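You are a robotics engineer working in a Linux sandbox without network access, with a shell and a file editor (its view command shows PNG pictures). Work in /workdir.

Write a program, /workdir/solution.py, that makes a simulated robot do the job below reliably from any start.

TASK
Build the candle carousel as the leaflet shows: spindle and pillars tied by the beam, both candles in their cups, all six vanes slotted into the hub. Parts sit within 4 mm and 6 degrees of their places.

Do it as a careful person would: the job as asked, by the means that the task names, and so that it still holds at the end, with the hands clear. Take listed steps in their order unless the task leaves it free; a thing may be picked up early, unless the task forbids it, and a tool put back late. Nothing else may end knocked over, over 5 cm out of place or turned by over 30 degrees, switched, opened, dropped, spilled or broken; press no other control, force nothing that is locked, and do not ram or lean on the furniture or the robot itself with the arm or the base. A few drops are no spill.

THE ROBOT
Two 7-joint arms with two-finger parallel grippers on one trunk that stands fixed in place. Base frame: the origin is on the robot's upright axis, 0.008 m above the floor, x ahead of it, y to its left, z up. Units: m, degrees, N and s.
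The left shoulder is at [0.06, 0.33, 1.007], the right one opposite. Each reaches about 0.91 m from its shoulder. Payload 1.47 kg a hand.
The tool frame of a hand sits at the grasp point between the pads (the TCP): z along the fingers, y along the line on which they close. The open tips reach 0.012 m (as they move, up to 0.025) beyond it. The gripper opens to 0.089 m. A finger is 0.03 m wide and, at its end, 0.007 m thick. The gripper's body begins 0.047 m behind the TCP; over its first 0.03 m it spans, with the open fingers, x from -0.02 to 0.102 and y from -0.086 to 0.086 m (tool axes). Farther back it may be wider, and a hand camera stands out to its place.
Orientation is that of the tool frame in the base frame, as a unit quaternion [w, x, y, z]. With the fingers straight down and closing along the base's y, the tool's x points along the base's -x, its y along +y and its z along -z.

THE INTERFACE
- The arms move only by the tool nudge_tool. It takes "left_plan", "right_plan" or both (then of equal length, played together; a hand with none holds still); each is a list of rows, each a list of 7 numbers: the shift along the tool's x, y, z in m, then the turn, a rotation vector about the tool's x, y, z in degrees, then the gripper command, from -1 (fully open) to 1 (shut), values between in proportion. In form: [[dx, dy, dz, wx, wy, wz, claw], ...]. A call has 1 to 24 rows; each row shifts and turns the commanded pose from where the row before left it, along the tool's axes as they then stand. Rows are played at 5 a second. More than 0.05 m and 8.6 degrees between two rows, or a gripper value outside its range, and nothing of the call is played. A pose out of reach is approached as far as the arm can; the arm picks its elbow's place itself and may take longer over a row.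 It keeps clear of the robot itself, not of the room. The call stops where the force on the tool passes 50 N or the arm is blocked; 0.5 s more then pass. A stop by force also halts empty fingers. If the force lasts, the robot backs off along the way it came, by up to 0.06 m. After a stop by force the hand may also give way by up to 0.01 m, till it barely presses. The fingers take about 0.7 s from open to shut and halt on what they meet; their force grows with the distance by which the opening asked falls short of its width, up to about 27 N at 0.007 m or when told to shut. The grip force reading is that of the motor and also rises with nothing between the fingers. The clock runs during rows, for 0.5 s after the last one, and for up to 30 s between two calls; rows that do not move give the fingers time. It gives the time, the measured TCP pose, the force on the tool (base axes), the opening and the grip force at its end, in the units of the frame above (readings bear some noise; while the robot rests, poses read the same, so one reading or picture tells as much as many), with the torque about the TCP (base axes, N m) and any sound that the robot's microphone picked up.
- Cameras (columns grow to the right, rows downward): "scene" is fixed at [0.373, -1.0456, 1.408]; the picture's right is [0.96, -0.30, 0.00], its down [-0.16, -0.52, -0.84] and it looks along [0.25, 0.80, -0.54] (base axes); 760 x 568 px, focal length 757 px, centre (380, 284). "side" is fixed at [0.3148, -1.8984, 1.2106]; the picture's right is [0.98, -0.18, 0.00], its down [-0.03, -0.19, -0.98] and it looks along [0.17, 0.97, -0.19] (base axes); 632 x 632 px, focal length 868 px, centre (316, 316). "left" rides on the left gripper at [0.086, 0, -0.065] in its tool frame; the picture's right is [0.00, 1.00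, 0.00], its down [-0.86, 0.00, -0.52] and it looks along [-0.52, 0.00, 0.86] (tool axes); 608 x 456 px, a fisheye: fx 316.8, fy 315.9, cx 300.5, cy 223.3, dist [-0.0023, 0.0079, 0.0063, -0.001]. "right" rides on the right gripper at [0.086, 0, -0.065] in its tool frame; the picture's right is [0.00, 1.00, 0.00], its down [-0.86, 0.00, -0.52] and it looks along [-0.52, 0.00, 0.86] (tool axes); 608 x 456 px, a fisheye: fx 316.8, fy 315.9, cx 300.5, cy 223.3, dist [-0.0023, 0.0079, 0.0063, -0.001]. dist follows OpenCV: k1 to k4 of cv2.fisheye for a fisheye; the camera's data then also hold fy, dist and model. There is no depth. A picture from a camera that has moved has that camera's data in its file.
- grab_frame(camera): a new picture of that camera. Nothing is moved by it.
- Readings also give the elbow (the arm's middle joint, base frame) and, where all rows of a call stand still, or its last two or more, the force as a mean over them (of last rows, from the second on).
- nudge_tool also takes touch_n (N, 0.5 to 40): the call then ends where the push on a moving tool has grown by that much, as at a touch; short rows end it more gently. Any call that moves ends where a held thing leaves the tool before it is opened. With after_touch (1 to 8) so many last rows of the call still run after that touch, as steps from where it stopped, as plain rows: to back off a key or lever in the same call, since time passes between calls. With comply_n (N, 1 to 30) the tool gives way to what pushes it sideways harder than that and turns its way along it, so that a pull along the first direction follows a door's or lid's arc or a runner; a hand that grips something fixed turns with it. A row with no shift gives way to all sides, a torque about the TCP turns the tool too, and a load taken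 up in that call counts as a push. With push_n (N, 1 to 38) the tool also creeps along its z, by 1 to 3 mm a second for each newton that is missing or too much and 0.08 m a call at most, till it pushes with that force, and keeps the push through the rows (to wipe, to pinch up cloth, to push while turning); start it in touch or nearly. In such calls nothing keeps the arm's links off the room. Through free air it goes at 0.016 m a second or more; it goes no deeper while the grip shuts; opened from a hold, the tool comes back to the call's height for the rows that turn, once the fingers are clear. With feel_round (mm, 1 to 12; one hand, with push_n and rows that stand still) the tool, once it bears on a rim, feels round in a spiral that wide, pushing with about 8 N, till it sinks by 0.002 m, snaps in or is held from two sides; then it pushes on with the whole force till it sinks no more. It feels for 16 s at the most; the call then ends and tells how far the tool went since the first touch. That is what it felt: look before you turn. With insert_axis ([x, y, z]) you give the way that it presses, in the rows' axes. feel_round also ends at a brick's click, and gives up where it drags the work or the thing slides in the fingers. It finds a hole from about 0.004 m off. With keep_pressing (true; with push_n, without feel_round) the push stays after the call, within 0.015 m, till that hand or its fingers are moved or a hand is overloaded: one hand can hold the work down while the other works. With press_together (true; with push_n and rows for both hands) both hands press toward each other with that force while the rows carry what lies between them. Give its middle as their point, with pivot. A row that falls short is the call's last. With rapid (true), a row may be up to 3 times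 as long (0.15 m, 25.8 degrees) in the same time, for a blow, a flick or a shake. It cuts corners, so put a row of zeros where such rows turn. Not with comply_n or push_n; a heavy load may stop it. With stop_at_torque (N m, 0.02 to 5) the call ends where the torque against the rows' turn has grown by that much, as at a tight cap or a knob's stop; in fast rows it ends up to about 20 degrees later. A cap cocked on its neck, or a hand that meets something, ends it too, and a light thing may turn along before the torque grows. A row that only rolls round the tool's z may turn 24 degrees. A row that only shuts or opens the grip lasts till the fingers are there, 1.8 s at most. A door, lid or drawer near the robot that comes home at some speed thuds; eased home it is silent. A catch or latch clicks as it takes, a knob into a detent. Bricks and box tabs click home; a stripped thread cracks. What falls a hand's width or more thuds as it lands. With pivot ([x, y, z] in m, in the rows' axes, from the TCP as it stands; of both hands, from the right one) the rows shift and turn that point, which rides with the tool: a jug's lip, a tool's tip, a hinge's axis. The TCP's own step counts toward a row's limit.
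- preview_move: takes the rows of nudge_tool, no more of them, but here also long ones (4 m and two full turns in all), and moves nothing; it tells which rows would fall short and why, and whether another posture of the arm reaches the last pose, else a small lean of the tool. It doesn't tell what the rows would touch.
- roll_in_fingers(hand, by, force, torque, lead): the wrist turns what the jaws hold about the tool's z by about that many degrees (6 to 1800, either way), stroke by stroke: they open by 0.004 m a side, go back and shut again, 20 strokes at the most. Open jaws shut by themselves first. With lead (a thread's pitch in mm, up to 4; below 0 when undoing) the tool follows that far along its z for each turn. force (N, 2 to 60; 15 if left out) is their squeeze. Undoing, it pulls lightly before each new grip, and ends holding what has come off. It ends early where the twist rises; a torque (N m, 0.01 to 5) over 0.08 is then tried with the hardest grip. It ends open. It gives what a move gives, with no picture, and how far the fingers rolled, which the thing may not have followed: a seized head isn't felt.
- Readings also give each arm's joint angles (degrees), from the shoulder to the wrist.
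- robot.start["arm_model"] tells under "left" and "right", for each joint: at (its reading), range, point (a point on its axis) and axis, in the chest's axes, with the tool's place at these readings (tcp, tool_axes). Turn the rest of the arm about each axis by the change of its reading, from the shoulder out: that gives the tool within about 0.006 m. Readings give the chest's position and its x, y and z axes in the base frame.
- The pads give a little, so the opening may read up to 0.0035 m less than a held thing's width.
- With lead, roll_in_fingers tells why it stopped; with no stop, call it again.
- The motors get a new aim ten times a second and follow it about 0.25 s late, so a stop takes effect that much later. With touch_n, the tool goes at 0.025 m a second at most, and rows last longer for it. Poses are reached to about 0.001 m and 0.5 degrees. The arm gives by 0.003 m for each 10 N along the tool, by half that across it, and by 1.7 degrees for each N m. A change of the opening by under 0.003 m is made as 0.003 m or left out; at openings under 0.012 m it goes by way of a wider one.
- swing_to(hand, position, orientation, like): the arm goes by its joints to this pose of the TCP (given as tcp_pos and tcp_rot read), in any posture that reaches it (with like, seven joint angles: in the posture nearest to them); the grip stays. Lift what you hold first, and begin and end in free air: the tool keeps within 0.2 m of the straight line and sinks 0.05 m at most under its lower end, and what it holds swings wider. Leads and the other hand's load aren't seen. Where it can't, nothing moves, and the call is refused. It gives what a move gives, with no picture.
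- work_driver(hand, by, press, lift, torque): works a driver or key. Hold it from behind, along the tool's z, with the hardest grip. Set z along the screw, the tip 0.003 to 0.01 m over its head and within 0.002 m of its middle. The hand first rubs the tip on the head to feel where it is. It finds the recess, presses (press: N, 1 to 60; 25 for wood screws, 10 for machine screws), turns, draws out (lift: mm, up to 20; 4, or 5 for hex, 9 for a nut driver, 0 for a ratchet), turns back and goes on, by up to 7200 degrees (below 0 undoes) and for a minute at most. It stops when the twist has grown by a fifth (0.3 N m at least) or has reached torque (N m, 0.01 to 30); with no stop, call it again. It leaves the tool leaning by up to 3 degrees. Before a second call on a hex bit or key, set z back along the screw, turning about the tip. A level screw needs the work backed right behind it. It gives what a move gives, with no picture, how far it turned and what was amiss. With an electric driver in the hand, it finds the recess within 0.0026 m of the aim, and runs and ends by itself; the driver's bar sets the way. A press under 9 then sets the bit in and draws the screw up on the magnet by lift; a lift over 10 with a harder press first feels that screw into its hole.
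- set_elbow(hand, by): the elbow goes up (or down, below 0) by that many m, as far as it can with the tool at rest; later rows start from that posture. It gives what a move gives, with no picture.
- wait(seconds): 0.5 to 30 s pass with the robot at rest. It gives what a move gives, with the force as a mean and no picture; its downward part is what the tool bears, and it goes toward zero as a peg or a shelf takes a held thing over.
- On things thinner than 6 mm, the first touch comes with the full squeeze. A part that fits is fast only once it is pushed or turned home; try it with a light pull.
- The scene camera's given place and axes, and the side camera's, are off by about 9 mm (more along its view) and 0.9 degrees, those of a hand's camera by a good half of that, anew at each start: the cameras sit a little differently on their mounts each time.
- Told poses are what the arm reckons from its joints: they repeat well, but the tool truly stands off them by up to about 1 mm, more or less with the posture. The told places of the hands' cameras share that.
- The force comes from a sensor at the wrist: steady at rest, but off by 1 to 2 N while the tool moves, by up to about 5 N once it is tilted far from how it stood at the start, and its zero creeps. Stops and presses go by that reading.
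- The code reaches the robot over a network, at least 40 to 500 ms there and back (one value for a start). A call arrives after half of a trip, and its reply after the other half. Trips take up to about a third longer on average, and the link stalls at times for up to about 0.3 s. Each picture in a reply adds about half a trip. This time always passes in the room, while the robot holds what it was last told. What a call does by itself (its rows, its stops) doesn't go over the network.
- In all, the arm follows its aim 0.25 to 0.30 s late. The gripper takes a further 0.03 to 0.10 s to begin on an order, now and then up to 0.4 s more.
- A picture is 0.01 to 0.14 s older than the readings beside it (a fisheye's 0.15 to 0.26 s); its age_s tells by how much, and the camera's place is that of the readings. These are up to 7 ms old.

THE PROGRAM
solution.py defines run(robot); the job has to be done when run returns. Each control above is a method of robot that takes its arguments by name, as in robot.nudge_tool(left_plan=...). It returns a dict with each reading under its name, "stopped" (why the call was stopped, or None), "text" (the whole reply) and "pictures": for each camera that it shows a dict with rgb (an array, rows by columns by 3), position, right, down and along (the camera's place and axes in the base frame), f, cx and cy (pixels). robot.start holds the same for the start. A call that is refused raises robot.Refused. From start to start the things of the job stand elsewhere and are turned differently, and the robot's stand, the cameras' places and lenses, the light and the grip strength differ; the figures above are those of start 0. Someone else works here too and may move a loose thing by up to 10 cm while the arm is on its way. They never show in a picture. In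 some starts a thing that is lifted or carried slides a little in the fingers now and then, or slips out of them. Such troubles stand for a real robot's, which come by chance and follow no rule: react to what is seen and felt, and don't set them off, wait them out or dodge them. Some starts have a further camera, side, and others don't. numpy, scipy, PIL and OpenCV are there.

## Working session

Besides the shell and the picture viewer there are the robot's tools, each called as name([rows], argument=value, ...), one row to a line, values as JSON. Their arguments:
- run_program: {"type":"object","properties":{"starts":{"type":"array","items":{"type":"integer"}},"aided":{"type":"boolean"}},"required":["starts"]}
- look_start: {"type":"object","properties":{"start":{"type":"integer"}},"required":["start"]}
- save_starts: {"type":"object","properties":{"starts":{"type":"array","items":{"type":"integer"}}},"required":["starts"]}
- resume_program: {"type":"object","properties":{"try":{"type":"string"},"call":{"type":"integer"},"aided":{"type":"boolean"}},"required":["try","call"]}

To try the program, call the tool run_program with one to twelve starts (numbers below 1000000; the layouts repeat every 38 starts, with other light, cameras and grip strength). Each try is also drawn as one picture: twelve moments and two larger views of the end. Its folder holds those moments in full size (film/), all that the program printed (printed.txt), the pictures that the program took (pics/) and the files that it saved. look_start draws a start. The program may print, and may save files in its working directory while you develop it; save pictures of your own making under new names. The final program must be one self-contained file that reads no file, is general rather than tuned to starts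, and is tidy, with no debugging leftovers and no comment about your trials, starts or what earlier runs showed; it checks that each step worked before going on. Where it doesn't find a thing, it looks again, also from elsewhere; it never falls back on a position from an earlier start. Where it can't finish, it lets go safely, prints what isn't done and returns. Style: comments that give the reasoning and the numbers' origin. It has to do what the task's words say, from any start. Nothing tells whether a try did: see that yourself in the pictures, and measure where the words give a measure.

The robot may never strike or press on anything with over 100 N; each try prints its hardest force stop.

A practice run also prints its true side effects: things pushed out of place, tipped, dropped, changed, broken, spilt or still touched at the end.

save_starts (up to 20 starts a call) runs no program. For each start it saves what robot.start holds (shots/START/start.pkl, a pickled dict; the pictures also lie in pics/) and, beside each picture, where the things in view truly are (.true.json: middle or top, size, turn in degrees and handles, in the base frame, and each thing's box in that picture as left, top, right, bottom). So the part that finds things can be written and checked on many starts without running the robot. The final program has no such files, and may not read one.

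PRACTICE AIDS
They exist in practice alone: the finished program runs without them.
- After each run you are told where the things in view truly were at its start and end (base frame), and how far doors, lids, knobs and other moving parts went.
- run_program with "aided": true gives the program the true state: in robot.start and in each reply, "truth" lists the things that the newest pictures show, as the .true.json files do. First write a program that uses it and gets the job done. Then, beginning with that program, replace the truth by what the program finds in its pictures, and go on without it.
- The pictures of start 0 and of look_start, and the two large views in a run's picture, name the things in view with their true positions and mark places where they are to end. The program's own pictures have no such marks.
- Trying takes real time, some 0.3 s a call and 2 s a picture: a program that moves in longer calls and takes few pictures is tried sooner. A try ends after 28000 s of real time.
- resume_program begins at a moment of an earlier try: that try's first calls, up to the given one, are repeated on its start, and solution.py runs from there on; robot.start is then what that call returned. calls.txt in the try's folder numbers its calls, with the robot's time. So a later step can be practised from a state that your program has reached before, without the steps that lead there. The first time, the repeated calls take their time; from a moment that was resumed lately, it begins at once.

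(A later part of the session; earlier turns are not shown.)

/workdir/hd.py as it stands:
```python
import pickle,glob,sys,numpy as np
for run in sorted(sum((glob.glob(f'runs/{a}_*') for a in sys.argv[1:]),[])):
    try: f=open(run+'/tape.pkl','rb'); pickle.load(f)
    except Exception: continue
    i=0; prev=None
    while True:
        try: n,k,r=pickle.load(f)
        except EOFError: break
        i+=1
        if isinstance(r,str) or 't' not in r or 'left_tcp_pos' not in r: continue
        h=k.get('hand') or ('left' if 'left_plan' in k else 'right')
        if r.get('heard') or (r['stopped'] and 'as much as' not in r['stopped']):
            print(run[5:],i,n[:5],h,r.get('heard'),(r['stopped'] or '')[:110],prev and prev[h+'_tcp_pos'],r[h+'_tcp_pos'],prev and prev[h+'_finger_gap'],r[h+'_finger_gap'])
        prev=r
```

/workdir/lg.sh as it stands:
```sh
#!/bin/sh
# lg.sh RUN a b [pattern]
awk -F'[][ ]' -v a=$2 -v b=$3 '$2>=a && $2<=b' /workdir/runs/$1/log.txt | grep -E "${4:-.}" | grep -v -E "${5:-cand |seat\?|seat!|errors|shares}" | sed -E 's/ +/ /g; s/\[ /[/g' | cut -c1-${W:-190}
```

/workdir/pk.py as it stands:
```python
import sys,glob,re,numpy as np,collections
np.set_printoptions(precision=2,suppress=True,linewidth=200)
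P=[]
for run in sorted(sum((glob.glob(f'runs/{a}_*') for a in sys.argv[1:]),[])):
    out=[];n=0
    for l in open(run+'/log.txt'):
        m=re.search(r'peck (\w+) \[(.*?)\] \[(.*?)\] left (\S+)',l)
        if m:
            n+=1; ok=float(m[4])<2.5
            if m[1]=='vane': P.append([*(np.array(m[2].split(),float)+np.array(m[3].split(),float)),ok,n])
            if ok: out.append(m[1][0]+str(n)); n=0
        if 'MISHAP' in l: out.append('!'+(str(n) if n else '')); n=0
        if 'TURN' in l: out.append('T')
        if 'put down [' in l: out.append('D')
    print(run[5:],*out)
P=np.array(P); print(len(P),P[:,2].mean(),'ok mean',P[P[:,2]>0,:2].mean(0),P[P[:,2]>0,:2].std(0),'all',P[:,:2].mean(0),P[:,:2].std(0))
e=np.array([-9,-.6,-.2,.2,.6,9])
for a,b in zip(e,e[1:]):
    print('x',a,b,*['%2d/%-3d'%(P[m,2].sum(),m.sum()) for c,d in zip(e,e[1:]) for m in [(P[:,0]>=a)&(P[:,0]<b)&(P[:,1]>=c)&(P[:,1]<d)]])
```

run_program(starts=[21,27,28,29,30,31,32,33,34,35,36,37], aided=true)

```text
start 21: the program ran to its end; ended at 1517 s after 755 calls; force stops 0; side effects: none; picture: runs/024_start21/film.png
truly, at the start (base frame, m): carousel base middle [0.486, 0.064, 0.758], turned 172.0 degrees; carousel spindle middle [0.501, 0.509, 0.826], turned 143.0 degrees; carousel pillar middle [0.596, 0.391, 0.832], turned 3.0 degrees; carousel candle middle [0.6, 0.302, 0.78], turned 3.0 degrees; carousel pillar middle [0.598, 0.347, 0.832], turned 3.0 degrees; carousel candle middle [0.602, 0.257, 0.78], turned 3.0 degrees; carousel beam middle [0.413, 0.283, 0.745], turned 138.0 degrees; carousel hub middle [0.405, -0.125, 0.75], turned 27.0 degrees; carousel vane middle [0.578, -0.102, 0.757], turned 177.0 degrees; carousel vane middle [0.576,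 -0.148, 0.757], turned 177.0 degrees; carousel vane middle [0.574, -0.194, 0.757], turned 177.0 degrees; carousel vane middle [0.571, -0.24, 0.757], turned 177.0 degrees; carousel vane middle [0.569, -0.286, 0.757], turned 177.0 degrees; carousel vane middle [0.505, -0.396, 0.746], turned -107.0 degrees; vane rail middle [0.629, -0.22, 0.752], turned 177.0 degrees; carousel parts block middle [0.596, 0.376, 0.75], turned -87.0 degrees
truly, at the end (base frame, m): carousel base middle [0.486, 0.064, 0.758], turned 172.0 degrees; carousel spindle middle [0.485, 0.064, 0.859], turned -39.0 degrees; carousel pillar middle [0.553, 0.054, 0.843], turned -35.0 degrees; carousel candle middle [0.496, 0.134, 0.795], turned 143.0 degrees; carousel pillar middle [0.419, 0.074, 0.843], turned -5.0 degrees; carousel candle middle [0.475, -0.006, 0.795], turned 70.0 degrees; carousel beam middle [0.486, 0.064, 0.919], turned 171.0 degrees; carousel hub middle [0.485, 0.064, 0.954], turned 111.0 degrees; carousel vane middle [0.507, 0.005, 0.957], turned -69.0 degrees; carousel vane middle [0.423, 0.073, 0.957], turned 171.0 degrees; carousel vane middle [0.547, 0.054, 0.957], turned -9.0 degrees; carousel vane middle [0.462, 0.122, 0.957], turned 111.0 degrees; carousel vane middle [0.445, 0.015, 0.957], turned -129.0 degrees; carousel vane middle [0.524, 0.113, 0.957], turned 51.0 degrees; carousel parts block middle [0.596, 0.376, 0.75], turned -87.0 degrees
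The carousel is built.

start 27: the program ran to its end; ended at 601 s after 345 calls; force stops 0; side effects: none; picture: runs/024_start27/film.png
truly, at the start (base frame, m): carousel base middle [0.641, -0.176, 0.751], turned -101.0 degrees; carousel spindle middle [0.924, 0.109, 0.832], turned -130.0 degrees; carousel pillar middle [0.718, 0.184, 0.825], turned -5.0 degrees; carousel candle middle [0.71, 0.095, 0.773], turned -5.0 degrees; carousel pillar middle [0.714, 0.139, 0.825], turned -5.0 degrees; carousel candle middle [0.705, 0.05, 0.773], turned -5.0 degrees; carousel beam middle [0.581, 0.169, 0.739], turned 116.0 degrees; carousel hub middle [0.444, -0.325, 0.743], turned -122.0 degrees; carousel vane middle [0.533, -0.367, 0.739], turned -84.0 degrees; carousel vane middle [0.672, -0.36, 0.75], turned 159.0 degrees; carousel vane middle [0.655, -0.403, 0.75], turned 159.0 degrees; carousel vane middle [0.639, -0.447, 0.75], turned 159.0 degrees; carousel vane middle [0.623, -0.49, 0.75], turned 159.0 degrees; carousel vane middle [0.607, -0.533, 0.75], turned 159.0 degrees
truly, at the end (base frame, m): carousel base middle [0.64, -0.176, 0.751], turned -101.0 degrees; carousel spindle middle [0.64, -0.176, 0.852], turned -156.0 degrees; carousel pillar middle [0.654, -0.109, 0.836], turned 42.0 degrees; carousel candle middle [0.571, -0.162, 0.788], turned -31.0 degrees; carousel pillar middle [0.627, -0.243, 0.836], turned -37.0 degrees; carousel candle middle [0.71, -0.19, 0.788], turned 28.0 degrees; carousel beam middle [0.587, 0.171, 0.744], turned 112.0 degrees; carousel hub middle [0.444, -0.325, 0.743], turned -122.0 degrees; carousel vane middle [0.533, -0.367, 0.739], turned -84.0 degrees; carousel vane middle [0.672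, -0.36, 0.75], turned 159.0 degrees; carousel vane middle [0.655, -0.403, 0.75], turned 159.0 degrees; carousel vane middle [0.639, -0.447, 0.75], turned 159.0 degrees; carousel vane middle [0.623, -0.49, 0.75], turned 159.0 degrees; carousel vane middle [0.607, -0.533, 0.75], turned 159.0 degrees
Not done: beam 1 of 1, hub 1 of 1, vane 1 of 6, vane 2 of 6, vane 3 of 6, vane 4 of 6, vane 5 of 6, vane 6 of 6.

start 28: the program ran to its end; ended at 1279 s after 714 calls; force stops 0; side effects: none; picture: runs/024_start28/film.png
truly, at the start (base frame, m): carousel base middle [0.725, 0.111, 0.759], turned 166.0 degrees; carousel spindle middle [0.552, 0.579, 0.84], turned 138.0 degrees; carousel pillar middle [0.742, 0.407, 0.833], turned -1.0 degrees; carousel candle middle [0.741, 0.317, 0.781], turned -1.0 degrees; carousel pillar middle [0.742, 0.362, 0.833], turned -1.0 degrees; carousel candle middle [0.74, 0.272, 0.781], turned -1.0 degrees; carousel beam middle [0.573, 0.3, 0.746], turned -14.0 degrees; carousel hub middle [0.532, -0.179, 0.751], turned -172.0 degrees; carousel vane middle [0.661, -0.051, 0.758], turned 180.0 degrees; carousel vane middle [0.795, -0.158, 0.746], turned -101.0 degrees; carousel vane middle [0.661, -0.143, 0.758], turned 180.0 degrees; carousel vane middle [0.661, -0.189, 0.758], turned 180.0 degrees; carousel vane middle [0.661, -0.235, 0.758], turned 180.0 degrees; carousel vane middle [0.681, -0.394, 0.746], turned -167.0 degrees; vane rail middle [0.718, -0.166, 0.753], turned 180.0 degrees
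truly, at the end (base frame, m): carousel base middle [0.725, 0.111, 0.759], turned 166.0 degrees; carousel spindle middle [0.725, 0.112, 0.86], turned 90.0 degrees; carousel pillar middle [0.66, 0.128, 0.844], turned -15.0 degrees; carousel candle middle [0.708, 0.042, 0.796], turned 0.0 degrees; carousel pillar middle [0.791, 0.095, 0.844], turned -90.0 degrees; carousel candle middle [0.743, 0.18, 0.796], turned 50.0 degrees; carousel beam middle [0.726, 0.112, 0.92], turned -14.0 degrees; carousel hub middle [0.725, 0.113, 0.955], turned -14.0 degrees; carousel vane middle [0.769, 0.158, 0.958], turned 46.0 degrees; carousel vane middle [0.742, 0.052, 0.958], turned -74.0 degrees; carousel vane middle [0.681, 0.067, 0.958], turned -134.0 degrees; carousel vane middle [0.708, 0.173, 0.957], turned 106.0 degrees; carousel vane middle [0.786, 0.098, 0.958], turned -14.0 degrees; carousel vane middle [0.664, 0.128, 0.957], turned 166.0 degrees
The carousel is built.

start 29: the program ran to its end; ended at 1322 s after 766 calls; force stops 0; side effects: none; picture: runs/024_start29/film.png
truly, at the start (base frame, m): carousel base middle [0.472, 0.069, 0.767], turned -22.0 degrees; carousel spindle middle [0.552, 0.477, 0.836], turned 103.0 degrees; carousel pillar middle [0.695, 0.385, 0.841], turned 22.0 degrees; carousel candle middle [0.729, 0.302, 0.789], turned 22.0 degrees; carousel pillar middle [0.712, 0.344, 0.841], turned 22.0 degrees; carousel candle middle [0.746, 0.26, 0.789], turned 22.0 degrees; carousel beam middle [0.465, 0.314, 0.755], turned -171.0 degrees; carousel hub middle [0.497, -0.134, 0.759], turned 123.0 degrees; carousel vane middle [0.706, -0.089, 0.766], turned -175.0 degrees; carousel vane middle [0.71, -0.135,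 0.766], turned -175.0 degrees; carousel vane middle [0.713, -0.181, 0.766], turned -175.0 degrees; carousel vane middle [0.717, -0.227, 0.766], turned -175.0 degrees; carousel vane middle [0.7, -0.368, 0.755], turned -65.0 degrees; carousel vane middle [0.517, -0.36, 0.755], turned 23.0 degrees
truly, at the end (base frame, m): carousel base middle [0.472, 0.069, 0.767], turned -22.0 degrees; carousel spindle middle [0.472, 0.068, 0.868], turned -37.0 degrees; carousel pillar middle [0.535, 0.043, 0.852], turned -30.0 degrees; carousel candle middle [0.498, 0.135, 0.804], turned -60.0 degrees; carousel pillar middle [0.409, 0.095, 0.852], turned 74.0 degrees; carousel candle middle [0.445, 0.003, 0.804], turned 74.0 degrees; carousel beam middle [0.472, 0.069, 0.929], turned 158.0 degrees; carousel hub middle [0.471, 0.068, 0.963], turned -24.0 degrees; carousel vane middle [0.465, 0.131, 0.966], turned 96.0 degrees; carousel vane middle [0.42, 0.031, 0.966], turned -144.0 degrees; carousel vane middle [0.477, 0.006, 0.966], turned -84.0 degrees; carousel vane middle [0.529, 0.042, 0.967], turned -24.0 degrees; carousel vane middle [0.522, 0.105, 0.967], turned 36.0 degrees; carousel vane middle [0.414, 0.094, 0.966], turned 156.0 degrees
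The carousel is built.

start 30: the program ran to its end; ended at 1585 s after 753 calls; force stops 0; side effects: none; picture: runs/024_start30/film.png
truly, at the start (base frame, m): carousel base middle [0.686, -0.128, 0.767], turned 8.0 degrees; carousel spindle middle [0.66, 0.341, 0.848], turned -85.0 degrees; carousel pillar middle [0.738, 0.225, 0.841], turned 13.0 degrees; carousel candle middle [0.759, 0.138, 0.789], turned 13.0 degrees; carousel pillar middle [0.749, 0.182, 0.841], turned 13.0 degrees; carousel candle middle [0.769, 0.094, 0.789], turned 13.0 degrees; carousel beam middle [0.612, 0.118, 0.755], turned -87.0 degrees; carousel hub middle [0.539, -0.292, 0.759], turned 85.0 degrees; carousel vane middle [0.71, -0.282, 0.767], turned 174.0 degrees; carousel vane middle [0.705, -0.328, 0.767], turned 174.0 degrees; carousel vane middle [0.699, -0.374, 0.767], turned 174.0 degrees; carousel vane middle [0.694, -0.42, 0.767], turned 174.0 degrees; carousel vane middle [0.689, -0.465, 0.767], turned 174.0 degrees; carousel vane middle [0.551, -0.522, 0.755], turned -151.0 degrees
truly, at the end (base frame, m): carousel base middle [0.686, -0.128, 0.767], turned 8.0 degrees; carousel spindle middle [0.686, -0.128, 0.868], turned 156.0 degrees; carousel pillar middle [0.619, -0.137, 0.852], turned -8.0 degrees; carousel candle middle [0.676, -0.058, 0.804], turned -9.0 degrees; carousel pillar middle [0.753, -0.118, 0.852], turned 66.0 degrees; carousel candle middle [0.696, -0.198, 0.804], turned 82.0 degrees; carousel beam middle [0.686, -0.127, 0.929], turned -172.0 degrees; carousel hub middle [0.686, -0.128, 0.963], turned -173.0 degrees; carousel vane middle [0.648, -0.078, 0.966], turned 127.0 degrees; carousel vane middle [0.748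, -0.12, 0.967], turned 7.0 degrees; carousel vane middle [0.724, -0.178, 0.967], turned -53.0 degrees; carousel vane middle [0.624, -0.136, 0.967], turned -173.0 degrees; carousel vane middle [0.71, -0.07, 0.966], turned 67.0 degrees; carousel vane middle [0.662, -0.186, 0.967], turned -113.0 degrees
The carousel is built.

start 31: the program ran to its end; ended at 1355 s after 739 calls; force stops 0; side effects: none; picture: runs/024_start31/film.png
truly, at the start (base frame, m): carousel base middle [0.635, -0.145, 0.755], turned -163.0 degrees; carousel spindle middle [0.808, 0.135, 0.836], turned -130.0 degrees; carousel pillar middle [0.633, 0.18, 0.829], turned -2.0 degrees; carousel candle middle [0.63, 0.09, 0.777], turned -2.0 degrees; carousel pillar middle [0.631, 0.135, 0.829], turned -2.0 degrees; carousel candle middle [0.628, 0.045, 0.777], turned -2.0 degrees; carousel beam middle [0.467, 0.04, 0.742], turned 9.0 degrees; carousel hub middle [0.416, -0.141, 0.747], turned 68.0 degrees; carousel vane middle [0.654, -0.335, 0.754], turned 169.0 degrees; carousel vane middle [0.424, -0.272, 0.742], turned -134.0 degrees; carousel vane middle [0.637, -0.425, 0.754], turned 169.0 degrees; carousel vane middle [0.628, -0.47, 0.754], turned 169.0 degrees; carousel vane middle [0.619, -0.515, 0.754], turned 169.0 degrees; carousel vane middle [0.494, -0.571, 0.742], turned 95.0 degrees; carousel parts block middle [0.632, 0.165, 0.747], turned -92.0 degrees; vane rail middle [0.688, -0.458, 0.749], turned 169.0 degrees
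truly, at the end (base frame, m): carousel base middle [0.635, -0.145, 0.755], turned -163.0 degrees; carousel spindle middle [0.635, -0.144, 0.856], turned -154.0 degrees; carousel pillar middle [0.57, -0.165, 0.84], turned -29.0 degrees; carousel candle middle [0.614, -0.077, 0.792], turned -20.0 degrees; carousel pillar middle [0.7, -0.125, 0.84], turned -150.0 degrees; carousel candle middle [0.656, -0.213, 0.792], turned 46.0 degrees; carousel beam middle [0.635, -0.145, 0.916], turned 17.0 degrees; carousel hub middle [0.635, -0.143, 0.951], turned -103.0 degrees; carousel vane middle [0.62, -0.205, 0.954], turned -103.0 degrees; carousel vane middle [0.588, -0.101, 0.953], turned 137.0 degrees; carousel vane middle [0.574, -0.162, 0.954], turned -163.0 degrees; carousel vane middle [0.649, -0.082, 0.953], turned 77.0 degrees; carousel vane middle [0.681, -0.186, 0.954], turned -43.0 degrees; carousel vane middle [0.695, -0.125, 0.954], turned 17.0 degrees
The carousel is built.

start 32: the program ran to its end; ended at 1275 s after 673 calls; force stops 0; side effects: none; picture: runs/024_start32/film.png
truly, at the start (base frame, m): carousel base middle [0.492, 0.091, 0.75], turned 1.0 degrees; carousel spindle middle [0.625, 0.496, 0.819], turned -141.0 degrees; carousel pillar middle [0.584, 0.406, 0.824], turned 29.0 degrees; carousel candle middle [0.628, 0.327, 0.772], turned 29.0 degrees; carousel pillar middle [0.606, 0.366, 0.824], turned 29.0 degrees; carousel candle middle [0.651, 0.288, 0.772], turned 29.0 degrees; carousel beam middle [0.395, 0.428, 0.738], turned -5.0 degrees; carousel hub middle [0.39, -0.08, 0.742], turned 72.0 degrees; carousel vane middle [0.529, -0.051, 0.75], turned -177.0 degrees; carousel vane middle [0.531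, -0.096, 0.75], turned -177.0 degrees; carousel vane middle [0.534, -0.142, 0.75], turned -177.0 degrees; carousel vane middle [0.537, -0.188, 0.75], turned -177.0 degrees; carousel vane middle [0.369, -0.295, 0.738], turned -162.0 degrees; carousel vane middle [0.542, -0.28, 0.75], turned -177.0 degrees; carousel parts block middle [0.592, 0.393, 0.743], turned -61.0 degrees; vane rail middle [0.592, -0.162, 0.744], turned -177.0 degrees
truly, at the end (base frame, m): carousel base middle [0.492, 0.091, 0.75], turned 1.0 degrees; carousel spindle middle [0.492, 0.092, 0.851], turned 171.0 degrees; carousel pillar middle [0.424, 0.09, 0.835], turned -29.0 degrees; carousel candle middle [0.49, 0.162, 0.787], turned -14.0 degrees; carousel pillar middle [0.56, 0.093, 0.835], turned 165.0 degrees; carousel candle middle [0.493, 0.021, 0.787], turned -119.0 degrees; carousel beam middle [0.492, 0.092, 0.912], turned 1.0 degrees; carousel hub middle [0.493, 0.092, 0.946], turned -119.0 degrees; carousel vane middle [0.43, 0.09, 0.95], turned -179.0 degrees; carousel vane middle [0.525, 0.038, 0.95], turned -59.0 degrees; carousel vane middle [0.555, 0.093, 0.949], turned 1.0 degrees; carousel vane middle [0.46, 0.146, 0.95], turned 121.0 degrees; carousel vane middle [0.523, 0.147, 0.949], turned 61.0 degrees; carousel vane middle [0.463, 0.037, 0.95], turned -119.0 degrees
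The carousel is built.

start 33: the program ran to its end; ended at 1357 s after 725 calls; force stops 0; side effects: none; picture: runs/024_start33/film.png
truly, at the start (base frame, m): carousel base middle [0.685, -0.072, 0.755], turned -96.0 degrees; carousel spindle middle [0.686, 0.395, 0.824], turned 60.0 degrees; carousel pillar middle [0.72, 0.214, 0.829], turned -6.0 degrees; carousel candle middle [0.711, 0.124, 0.777], turned -6.0 degrees; carousel pillar middle [0.716, 0.169, 0.829], turned -6.0 degrees; carousel candle middle [0.707, 0.08, 0.777], turned -6.0 degrees; carousel beam middle [0.493, 0.276, 0.742], turned 108.0 degrees; carousel hub middle [0.513, -0.192, 0.747], turned 115.0 degrees; carousel vane middle [0.688, -0.265, 0.754], turned -173.0 degrees; carousel vane middle [0.693, -0.311, 0.754], turned -173.0 degrees; carousel vane middle [0.699, -0.356, 0.754], turned -173.0 degrees; carousel vane middle [0.704, -0.402, 0.754], turned -173.0 degrees; carousel vane middle [0.545, -0.38, 0.743], turned -93.0 degrees; carousel vane middle [0.599, -0.492, 0.743], turned 86.0 degrees; vane rail middle [0.758, -0.373, 0.749], turned -173.0 degrees
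truly, at the end (base frame, m): carousel base middle [0.685, -0.072, 0.755], turned -96.0 degrees; carousel spindle middle [0.684, -0.072, 0.856], turned -129.0 degrees; carousel pillar middle [0.691, -0.004, 0.84], turned 63.0 degrees; carousel candle middle [0.614, -0.065, 0.792], turned -26.0 degrees; carousel pillar middle [0.678, -0.139, 0.84], turned -14.0 degrees; carousel candle middle [0.755, -0.079, 0.792], turned 78.0 degrees; carousel beam middle [0.684, -0.071, 0.916], turned 84.0 degrees; carousel hub middle [0.683, -0.072, 0.951], turned 84.0 degrees; carousel vane middle [0.632, -0.035, 0.953], turned 144.0 degrees; carousel vane middle [0.676, -0.134, 0.954], turned -96.0 degrees; carousel vane middle [0.734, -0.108, 0.955], turned -36.0 degrees; carousel vane middle [0.689, -0.009, 0.954], turned 84.0 degrees; carousel vane middle [0.74, -0.046, 0.955], turned 24.0 degrees; carousel vane middle [0.625, -0.097, 0.953], turned -156.0 degrees
The carousel is built.

start 34: the program ran to its end; ended at 1052 s after 571 calls; force stops 0; side effects: none; picture: runs/024_start34/film.png
truly, at the start (base frame, m): carousel base middle [0.439, -0.007, 0.753], turned -162.0 degrees; carousel spindle middle [0.528, 0.357, 0.834], turned -154.0 degrees; carousel pillar middle [0.646, 0.122, 0.827], turned -8.0 degrees; carousel candle middle [0.633, 0.033, 0.775], turned -8.0 degrees; carousel pillar middle [0.64, 0.077, 0.827], turned -8.0 degrees; carousel candle middle [0.627, -0.012, 0.775], turned -8.0 degrees; carousel beam middle [0.454, 0.176, 0.74], turned 4.0 degrees; carousel hub middle [0.474, -0.195, 0.745], turned -115.0 degrees; carousel vane middle [0.586, -0.227, 0.752], turned -174.0 degrees; carousel vane middle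 [0.591, -0.273, 0.752], turned -174.0 degrees; carousel vane middle [0.596, -0.318, 0.752], turned -174.0 degrees; carousel vane middle [0.601, -0.364, 0.752], turned -174.0 degrees; carousel vane middle [0.606, -0.41, 0.752], turned -174.0 degrees; carousel vane middle [0.505, -0.522, 0.741], turned 50.0 degrees; carousel parts block middle [0.644, 0.107, 0.745], turned -98.0 degrees; vane rail middle [0.655, -0.335, 0.747], turned -174.0 degrees
truly, at the end (base frame, m): carousel base middle [0.439, -0.007, 0.753], turned -162.0 degrees; carousel spindle middle [0.439, -0.007, 0.854], turned 162.0 degrees; carousel pillar middle [0.375, -0.028, 0.838], turned 144.0 degrees; carousel candle middle [0.417, 0.061, 0.79], turned -96.0 degrees; carousel pillar middle [0.504, 0.014, 0.838], turned 145.0 degrees; carousel candle middle [0.461, -0.074, 0.79], turned 144.0 degrees; carousel beam middle [0.44, -0.007, 0.914], turned 18.0 degrees; carousel hub middle [0.439, -0.006, 0.949], turned -162.0 degrees; carousel vane middle [0.485, -0.049, 0.952], turned -42.0 degrees; carousel vane middle [0.452, 0.055, 0.952], turned 78.0 degrees; carousel vane middle [0.378, -0.025, 0.952], turned -162.0 degrees; carousel vane middle [0.499, 0.013, 0.952], turned 18.0 degrees; carousel vane middle [0.392, 0.036, 0.952], turned 138.0 degrees; carousel vane middle [0.425, -0.068, 0.952], turned -102.0 degrees
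The carousel is built.

start 35: the program ran to its end; ended at 1221 s after 587 calls; force stops 0; side effects: none; picture: runs/024_start35/film.png
truly, at the start (base frame, m): carousel base middle [0.576, -0.105, 0.752], turned -173.0 degrees; carousel spindle middle [0.752, 0.295, 0.833], turned 159.0 degrees; carousel pillar middle [0.723, 0.19, 0.826], turned 3.0 degrees; carousel candle middle [0.728, 0.1, 0.774], turned 3.0 degrees; carousel pillar middle [0.726, 0.145, 0.826], turned 3.0 degrees; carousel candle middle [0.73, 0.055, 0.774], turned 3.0 degrees; carousel beam middle [0.515, 0.192, 0.74], turned 69.0 degrees; carousel hub middle [0.395, -0.349, 0.744], turned 44.0 degrees; carousel vane middle [0.588, -0.249, 0.751], turned -178.0 degrees; carousel vane middle [0.59, -0.295, 0.751], turned -178.0 degrees; carousel vane middle [0.486, -0.358, 0.74], turned -92.0 degrees; carousel vane middle [0.594, -0.387, 0.751], turned -178.0 degrees; carousel vane middle [0.511, -0.492, 0.74], turned -78.0 degrees; carousel vane middle [0.697, -0.565, 0.74], turned -180.0 degrees; carousel parts block middle [0.724, 0.175, 0.745], turned -87.0 degrees; vane rail middle [0.65, -0.362, 0.746], turned -178.0 degrees
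truly, at the end (base frame, m): carousel base middle [0.576, -0.105, 0.752], turned -173.0 degrees; carousel spindle middle [0.577, -0.105, 0.853], turned 85.0 degrees; carousel pillar middle [0.644, -0.096, 0.837], turned -5.0 degrees; carousel candle middle [0.585, -0.176, 0.789], turned 115.0 degrees; carousel pillar middle [0.509, -0.114, 0.837], turned -20.0 degrees; carousel candle middle [0.567, -0.035, 0.789], turned -20.0 degrees; carousel beam middle [0.577, -0.105, 0.914], turned 7.0 degrees; carousel hub middle [0.577, -0.105, 0.948], turned 8.0 degrees; carousel vane middle [0.554, -0.163, 0.952], turned -112.0 degrees; carousel vane middle [0.64, -0.096, 0.951], turned 8.0 degrees; carousel vane middle [0.601, -0.046, 0.951], turned 68.0 degrees; carousel vane middle [0.539, -0.055, 0.951], turned 128.0 degrees; carousel vane middle [0.616, -0.154, 0.952], turned -52.0 degrees; carousel vane middle [0.515, -0.113, 0.952], turned -172.0 degrees
The carousel is built.

start 36: the program ran to its end; ended at 1323 s after 732 calls; force stops 0; side effects: none; picture: runs/024_start36/film.png
truly, at the start (base frame, m): carousel base middle [0.665, 0.011, 0.762], turned -164.0 degrees; carousel spindle middle [0.593, 0.515, 0.843], turned 19.0 degrees; carousel pillar middle [0.766, 0.358, 0.836], turned -10.0 degrees; carousel candle middle [0.75, 0.27, 0.784], turned -10.0 degrees; carousel pillar middle [0.758, 0.314, 0.836], turned -10.0 degrees; carousel candle middle [0.743, 0.225, 0.784], turned -10.0 degrees; carousel beam middle [0.482, 0.266, 0.749], turned -120.0 degrees; carousel hub middle [0.488, -0.171, 0.754], turned 165.0 degrees; carousel vane middle [0.72, -0.156, 0.761], turned -177.0 degrees; carousel vane middle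 [0.598, -0.196, 0.749], turned -108.0 degrees; carousel vane middle [0.724, -0.248, 0.761], turned -177.0 degrees; carousel vane middle [0.726, -0.294, 0.761], turned -177.0 degrees; carousel vane middle [0.728, -0.34, 0.761], turned -177.0 degrees; carousel vane middle [0.545, -0.326, 0.749], turned -97.0 degrees
truly, at the end (base frame, m): carousel base middle [0.665, 0.011, 0.762], turned -164.0 degrees; carousel spindle middle [0.665, 0.011, 0.863], turned 31.0 degrees; carousel pillar middle [0.6, -0.007, 0.847], turned -40.0 degrees; carousel candle middle [0.646, 0.079, 0.799], turned -40.0 degrees; carousel pillar middle [0.731, 0.029, 0.847], turned -159.0 degrees; carousel candle middle [0.684, -0.057, 0.799], turned -54.0 degrees; carousel beam middle [0.666, 0.011, 0.923], turned -164.0 degrees; carousel hub middle [0.665, 0.011, 0.958], turned 135.0 degrees; carousel vane middle [0.605, -0.005, 0.961], turned -165.0 degrees; carousel vane middle [0.71, -0.034, 0.961], turned -45.0 degrees; carousel vane middle [0.682, 0.072, 0.961], turned 75.0 degrees; carousel vane middle [0.621, 0.056, 0.961], turned 135.0 degrees; carousel vane middle [0.726, 0.027, 0.961], turned 15.0 degrees; carousel vane middle [0.649, -0.05, 0.96], turned -105.0 degrees
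The carousel is built.

start 37: the program ran to its end; ended at 952 s after 550 calls; force stops 0; side effects: none; picture: runs/024_start37/film.png
truly, at the start (base frame, m): carousel base middle [0.551, 0.011, 0.752], turned -84.0 degrees; carousel spindle middle [0.811, 0.304, 0.833], turned -139.0 degrees; carousel pillar middle [0.602, 0.289, 0.826], turned -1.0 degrees; carousel candle middle [0.6, 0.199, 0.774], turned -1.0 degrees; carousel pillar middle [0.601, 0.244, 0.826], turned -1.0 degrees; carousel candle middle [0.599, 0.154, 0.774], turned -1.0 degrees; carousel beam middle [0.496, 0.221, 0.74], turned -83.0 degrees; carousel hub middle [0.402, -0.182, 0.744], turned -71.0 degrees; carousel vane middle [0.709, -0.156, 0.74], turned 92.0 degrees; carousel vane middle [0.507, -0.155, 0.74], turned 167.0 degrees; carousel vane middle [0.583, -0.275, 0.752], turned -179.0 degrees; carousel vane middle [0.584, -0.321, 0.752], turned -179.0 degrees; carousel vane middle [0.585, -0.367, 0.752], turned -179.0 degrees; carousel vane middle [0.453, -0.397, 0.74], turned 137.0 degrees; vane rail middle [0.641, -0.297, 0.746], turned -179.0 degrees; carousel parts block middle [0.601, 0.274, 0.745], turned -91.0 degrees
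truly, at the end (base frame, m): carousel base middle [0.551, 0.011, 0.752], turned -84.0 degrees; carousel spindle middle [0.552, 0.011, 0.853], turned -179.0 degrees; carousel pillar middle [0.545, 0.078, 0.837], turned -26.0 degrees; carousel candle middle [0.622, 0.017, 0.789], turned -25.0 degrees; carousel pillar middle [0.558, -0.057, 0.837], turned -10.0 degrees; carousel candle middle [0.48, 0.004, 0.789], turned -10.0 degrees; carousel beam middle [0.552, 0.01, 0.914], turned 96.0 degrees; carousel hub middle [0.374, -0.203, 0.76], turned -58.0 degrees; carousel vane middle [0.709, -0.156, 0.74], turned 92.0 degrees; carousel vane middle [0.507, -0.155, 0.74], turned 167.0 degrees; carousel vane middle [0.583, -0.275, 0.752], turned -179.0 degrees; carousel vane middle [0.584, -0.321, 0.752], turned -179.0 degrees; carousel vane middle [0.585, -0.367, 0.752], turned -179.0 degrees; carousel vane middle [0.453, -0.397, 0.74], turned 137.0 degrees
Not done: hub 1 of 1, vane 1 of 6, vane 2 of 6, vane 3 of 6, vane 4 of 6, vane 5 of 6, vane 6 of 6.
```

```bash
cd /workdir; grep -E 'MISHAP|STOP|INSPECT' runs/024_*/log.txt | cut -c6-170; python3 pk.py 024 | grep start | cut -c1-200; python3 hd.py 024 | cut -c1-50,130-; W=130 ./lg.sh 024_start27 200 300 'cand beam' xxx | head -12;  W=130 ./lg.sh 024_start37 200 400 'cand hub|PLAN hub|pre-grasp hub' xxx | head -20
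```

```text
024_start27/log.txt:[229 401s] MISHAP beam 1 of 1 the beam slipped out of the right hand
024_start27/log.txt:[261 444s] MISHAP beam 1 of 1 no hand can bring the beam to its place
024_start27/log.txt:[279 480s] MISHAP beam 1 of 1 no hand can bring the beam to its place
024_start27/log.txt:[301 516s] MISHAP beam 1 of 1 no hand can bring the beam to its place
024_start27/log.txt:[327 564s] MISHAP beam 1 of 1 no hand can bring the beam to its place
024_start29/log.txt:[280 474s] MISHAP hub 1 of 1 the hub is not where it was
024_start29/log.txt:[580 1017s] MISHAP vane 6 of 6 the fingers met something on their way to the vane
024_start30/log.txt:[282 572s] MISHAP hub 1 of 1 the hub slipped out of the right hand
024_start32/log.txt:[235 440s] MISHAP beam 1 of 1 the beam is not where it was
024_start37/log.txt:[436 748s] MISHAP hub 1 of 1 the hub slipped out of the left hand
024_start37/log.txt:[466 787s] MISHAP hub 1 of 1 no hand can bring the hub to its place
024_start37/log.txt:[484 827s] MISHAP hub 1 of 1 no hand can bring the hub to its place
024_start37/log.txt:[506 867s] MISHAP hub 1 of 1 no hand can bring the hub to its place
024_start37/log.txt:[532 913s] MISHAP hub 1 of 1 no hand can bring the hub to its place
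024_start21 s1 p10 p5 c1 c5 b1 b4 b1 h1 v1 v3 v1 v6 v3 T v1 T
024_start27 s1 p1 p3 c1 c1 ! ! ! ! !
024_start28 s1 p1 p7 c1 c1 b1 b1 h1 v1 T v1 T T v1 v1 T v1 D T T v1 T
024_start29 s1 p1 p1 c2 c1 b1 b1 ! h1 v1 v3 T v1 v1 v3 D ! T v1 T T T
024_start30 s1 p2 p1 c1 c2 b1 b1 ! h1 v1 T v2 T T v1 v2 T v3 T T v1 T T
024_start31 s1 p5 p10 c1 c2 b1 b1 h1 v4 v3 T T T T v2 v1 v1 T v1 T
024_start32 s1 p3 p1 c1 c1 ! b1 b1 h1 v1 v1 T v1 v1 v1 T T v1 T
024_start33 s1 p1 p1 c3 c2 b1 b4 b1 h1 v1 T v1 T T v1 v1 T T v1 T T v1 T
024_start34 s1 p3 p1 c1 c1 b1 b1 h1 v1 v1 v1 v2 v1 T v1 T
024_start35 s1 p5 p1 c1 c1 b1 b1 h1 v1 v1 T v1 v1 v1 T v1
024_start36 s2 p3 p1 c1 c1 b1 b1 h1 v1 T v4 T T T v3 v1 T v6 T T v2 T
024_start37 s1 p2 p13 c15 c5 b1 b1 ! ! ! ! !
024_start27 229 nudge right None stopped in row 9 red one [0.5799, 0.1683, 0.7621] [0.5806, 0.1679, 0.8056] 0.024 0.0
024_start30 282 nudge right None stopped in row 7 red one [0.5383, -0.2916, 0.7761] [0.5381, -0.2916, 0.8111] 0.0519 0.0
024_start37 436 swing left None stopped (left hand4016, -0.1812, 0.9453] [0.5266, -0.0423, 0.9988] 0.052 0.0
[261 444s] cand beam 0.67 0.86 270 [0.58 0.17 0.74] [0.93 0.38 0. ] False
[261 444s] cand beam 0.62 0.44 306 [0.59 0.17 0.73] [0. -0. 1.] False
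[279 480s] cand beam 0.71 0.86 243 [0.58 0.17 0.74] [0.93 0.38 -0. ] False
[279 480s] cand beam 0.64 0.47 263 [0.58 0.17 0.73] [0. -0. 1.] False
```

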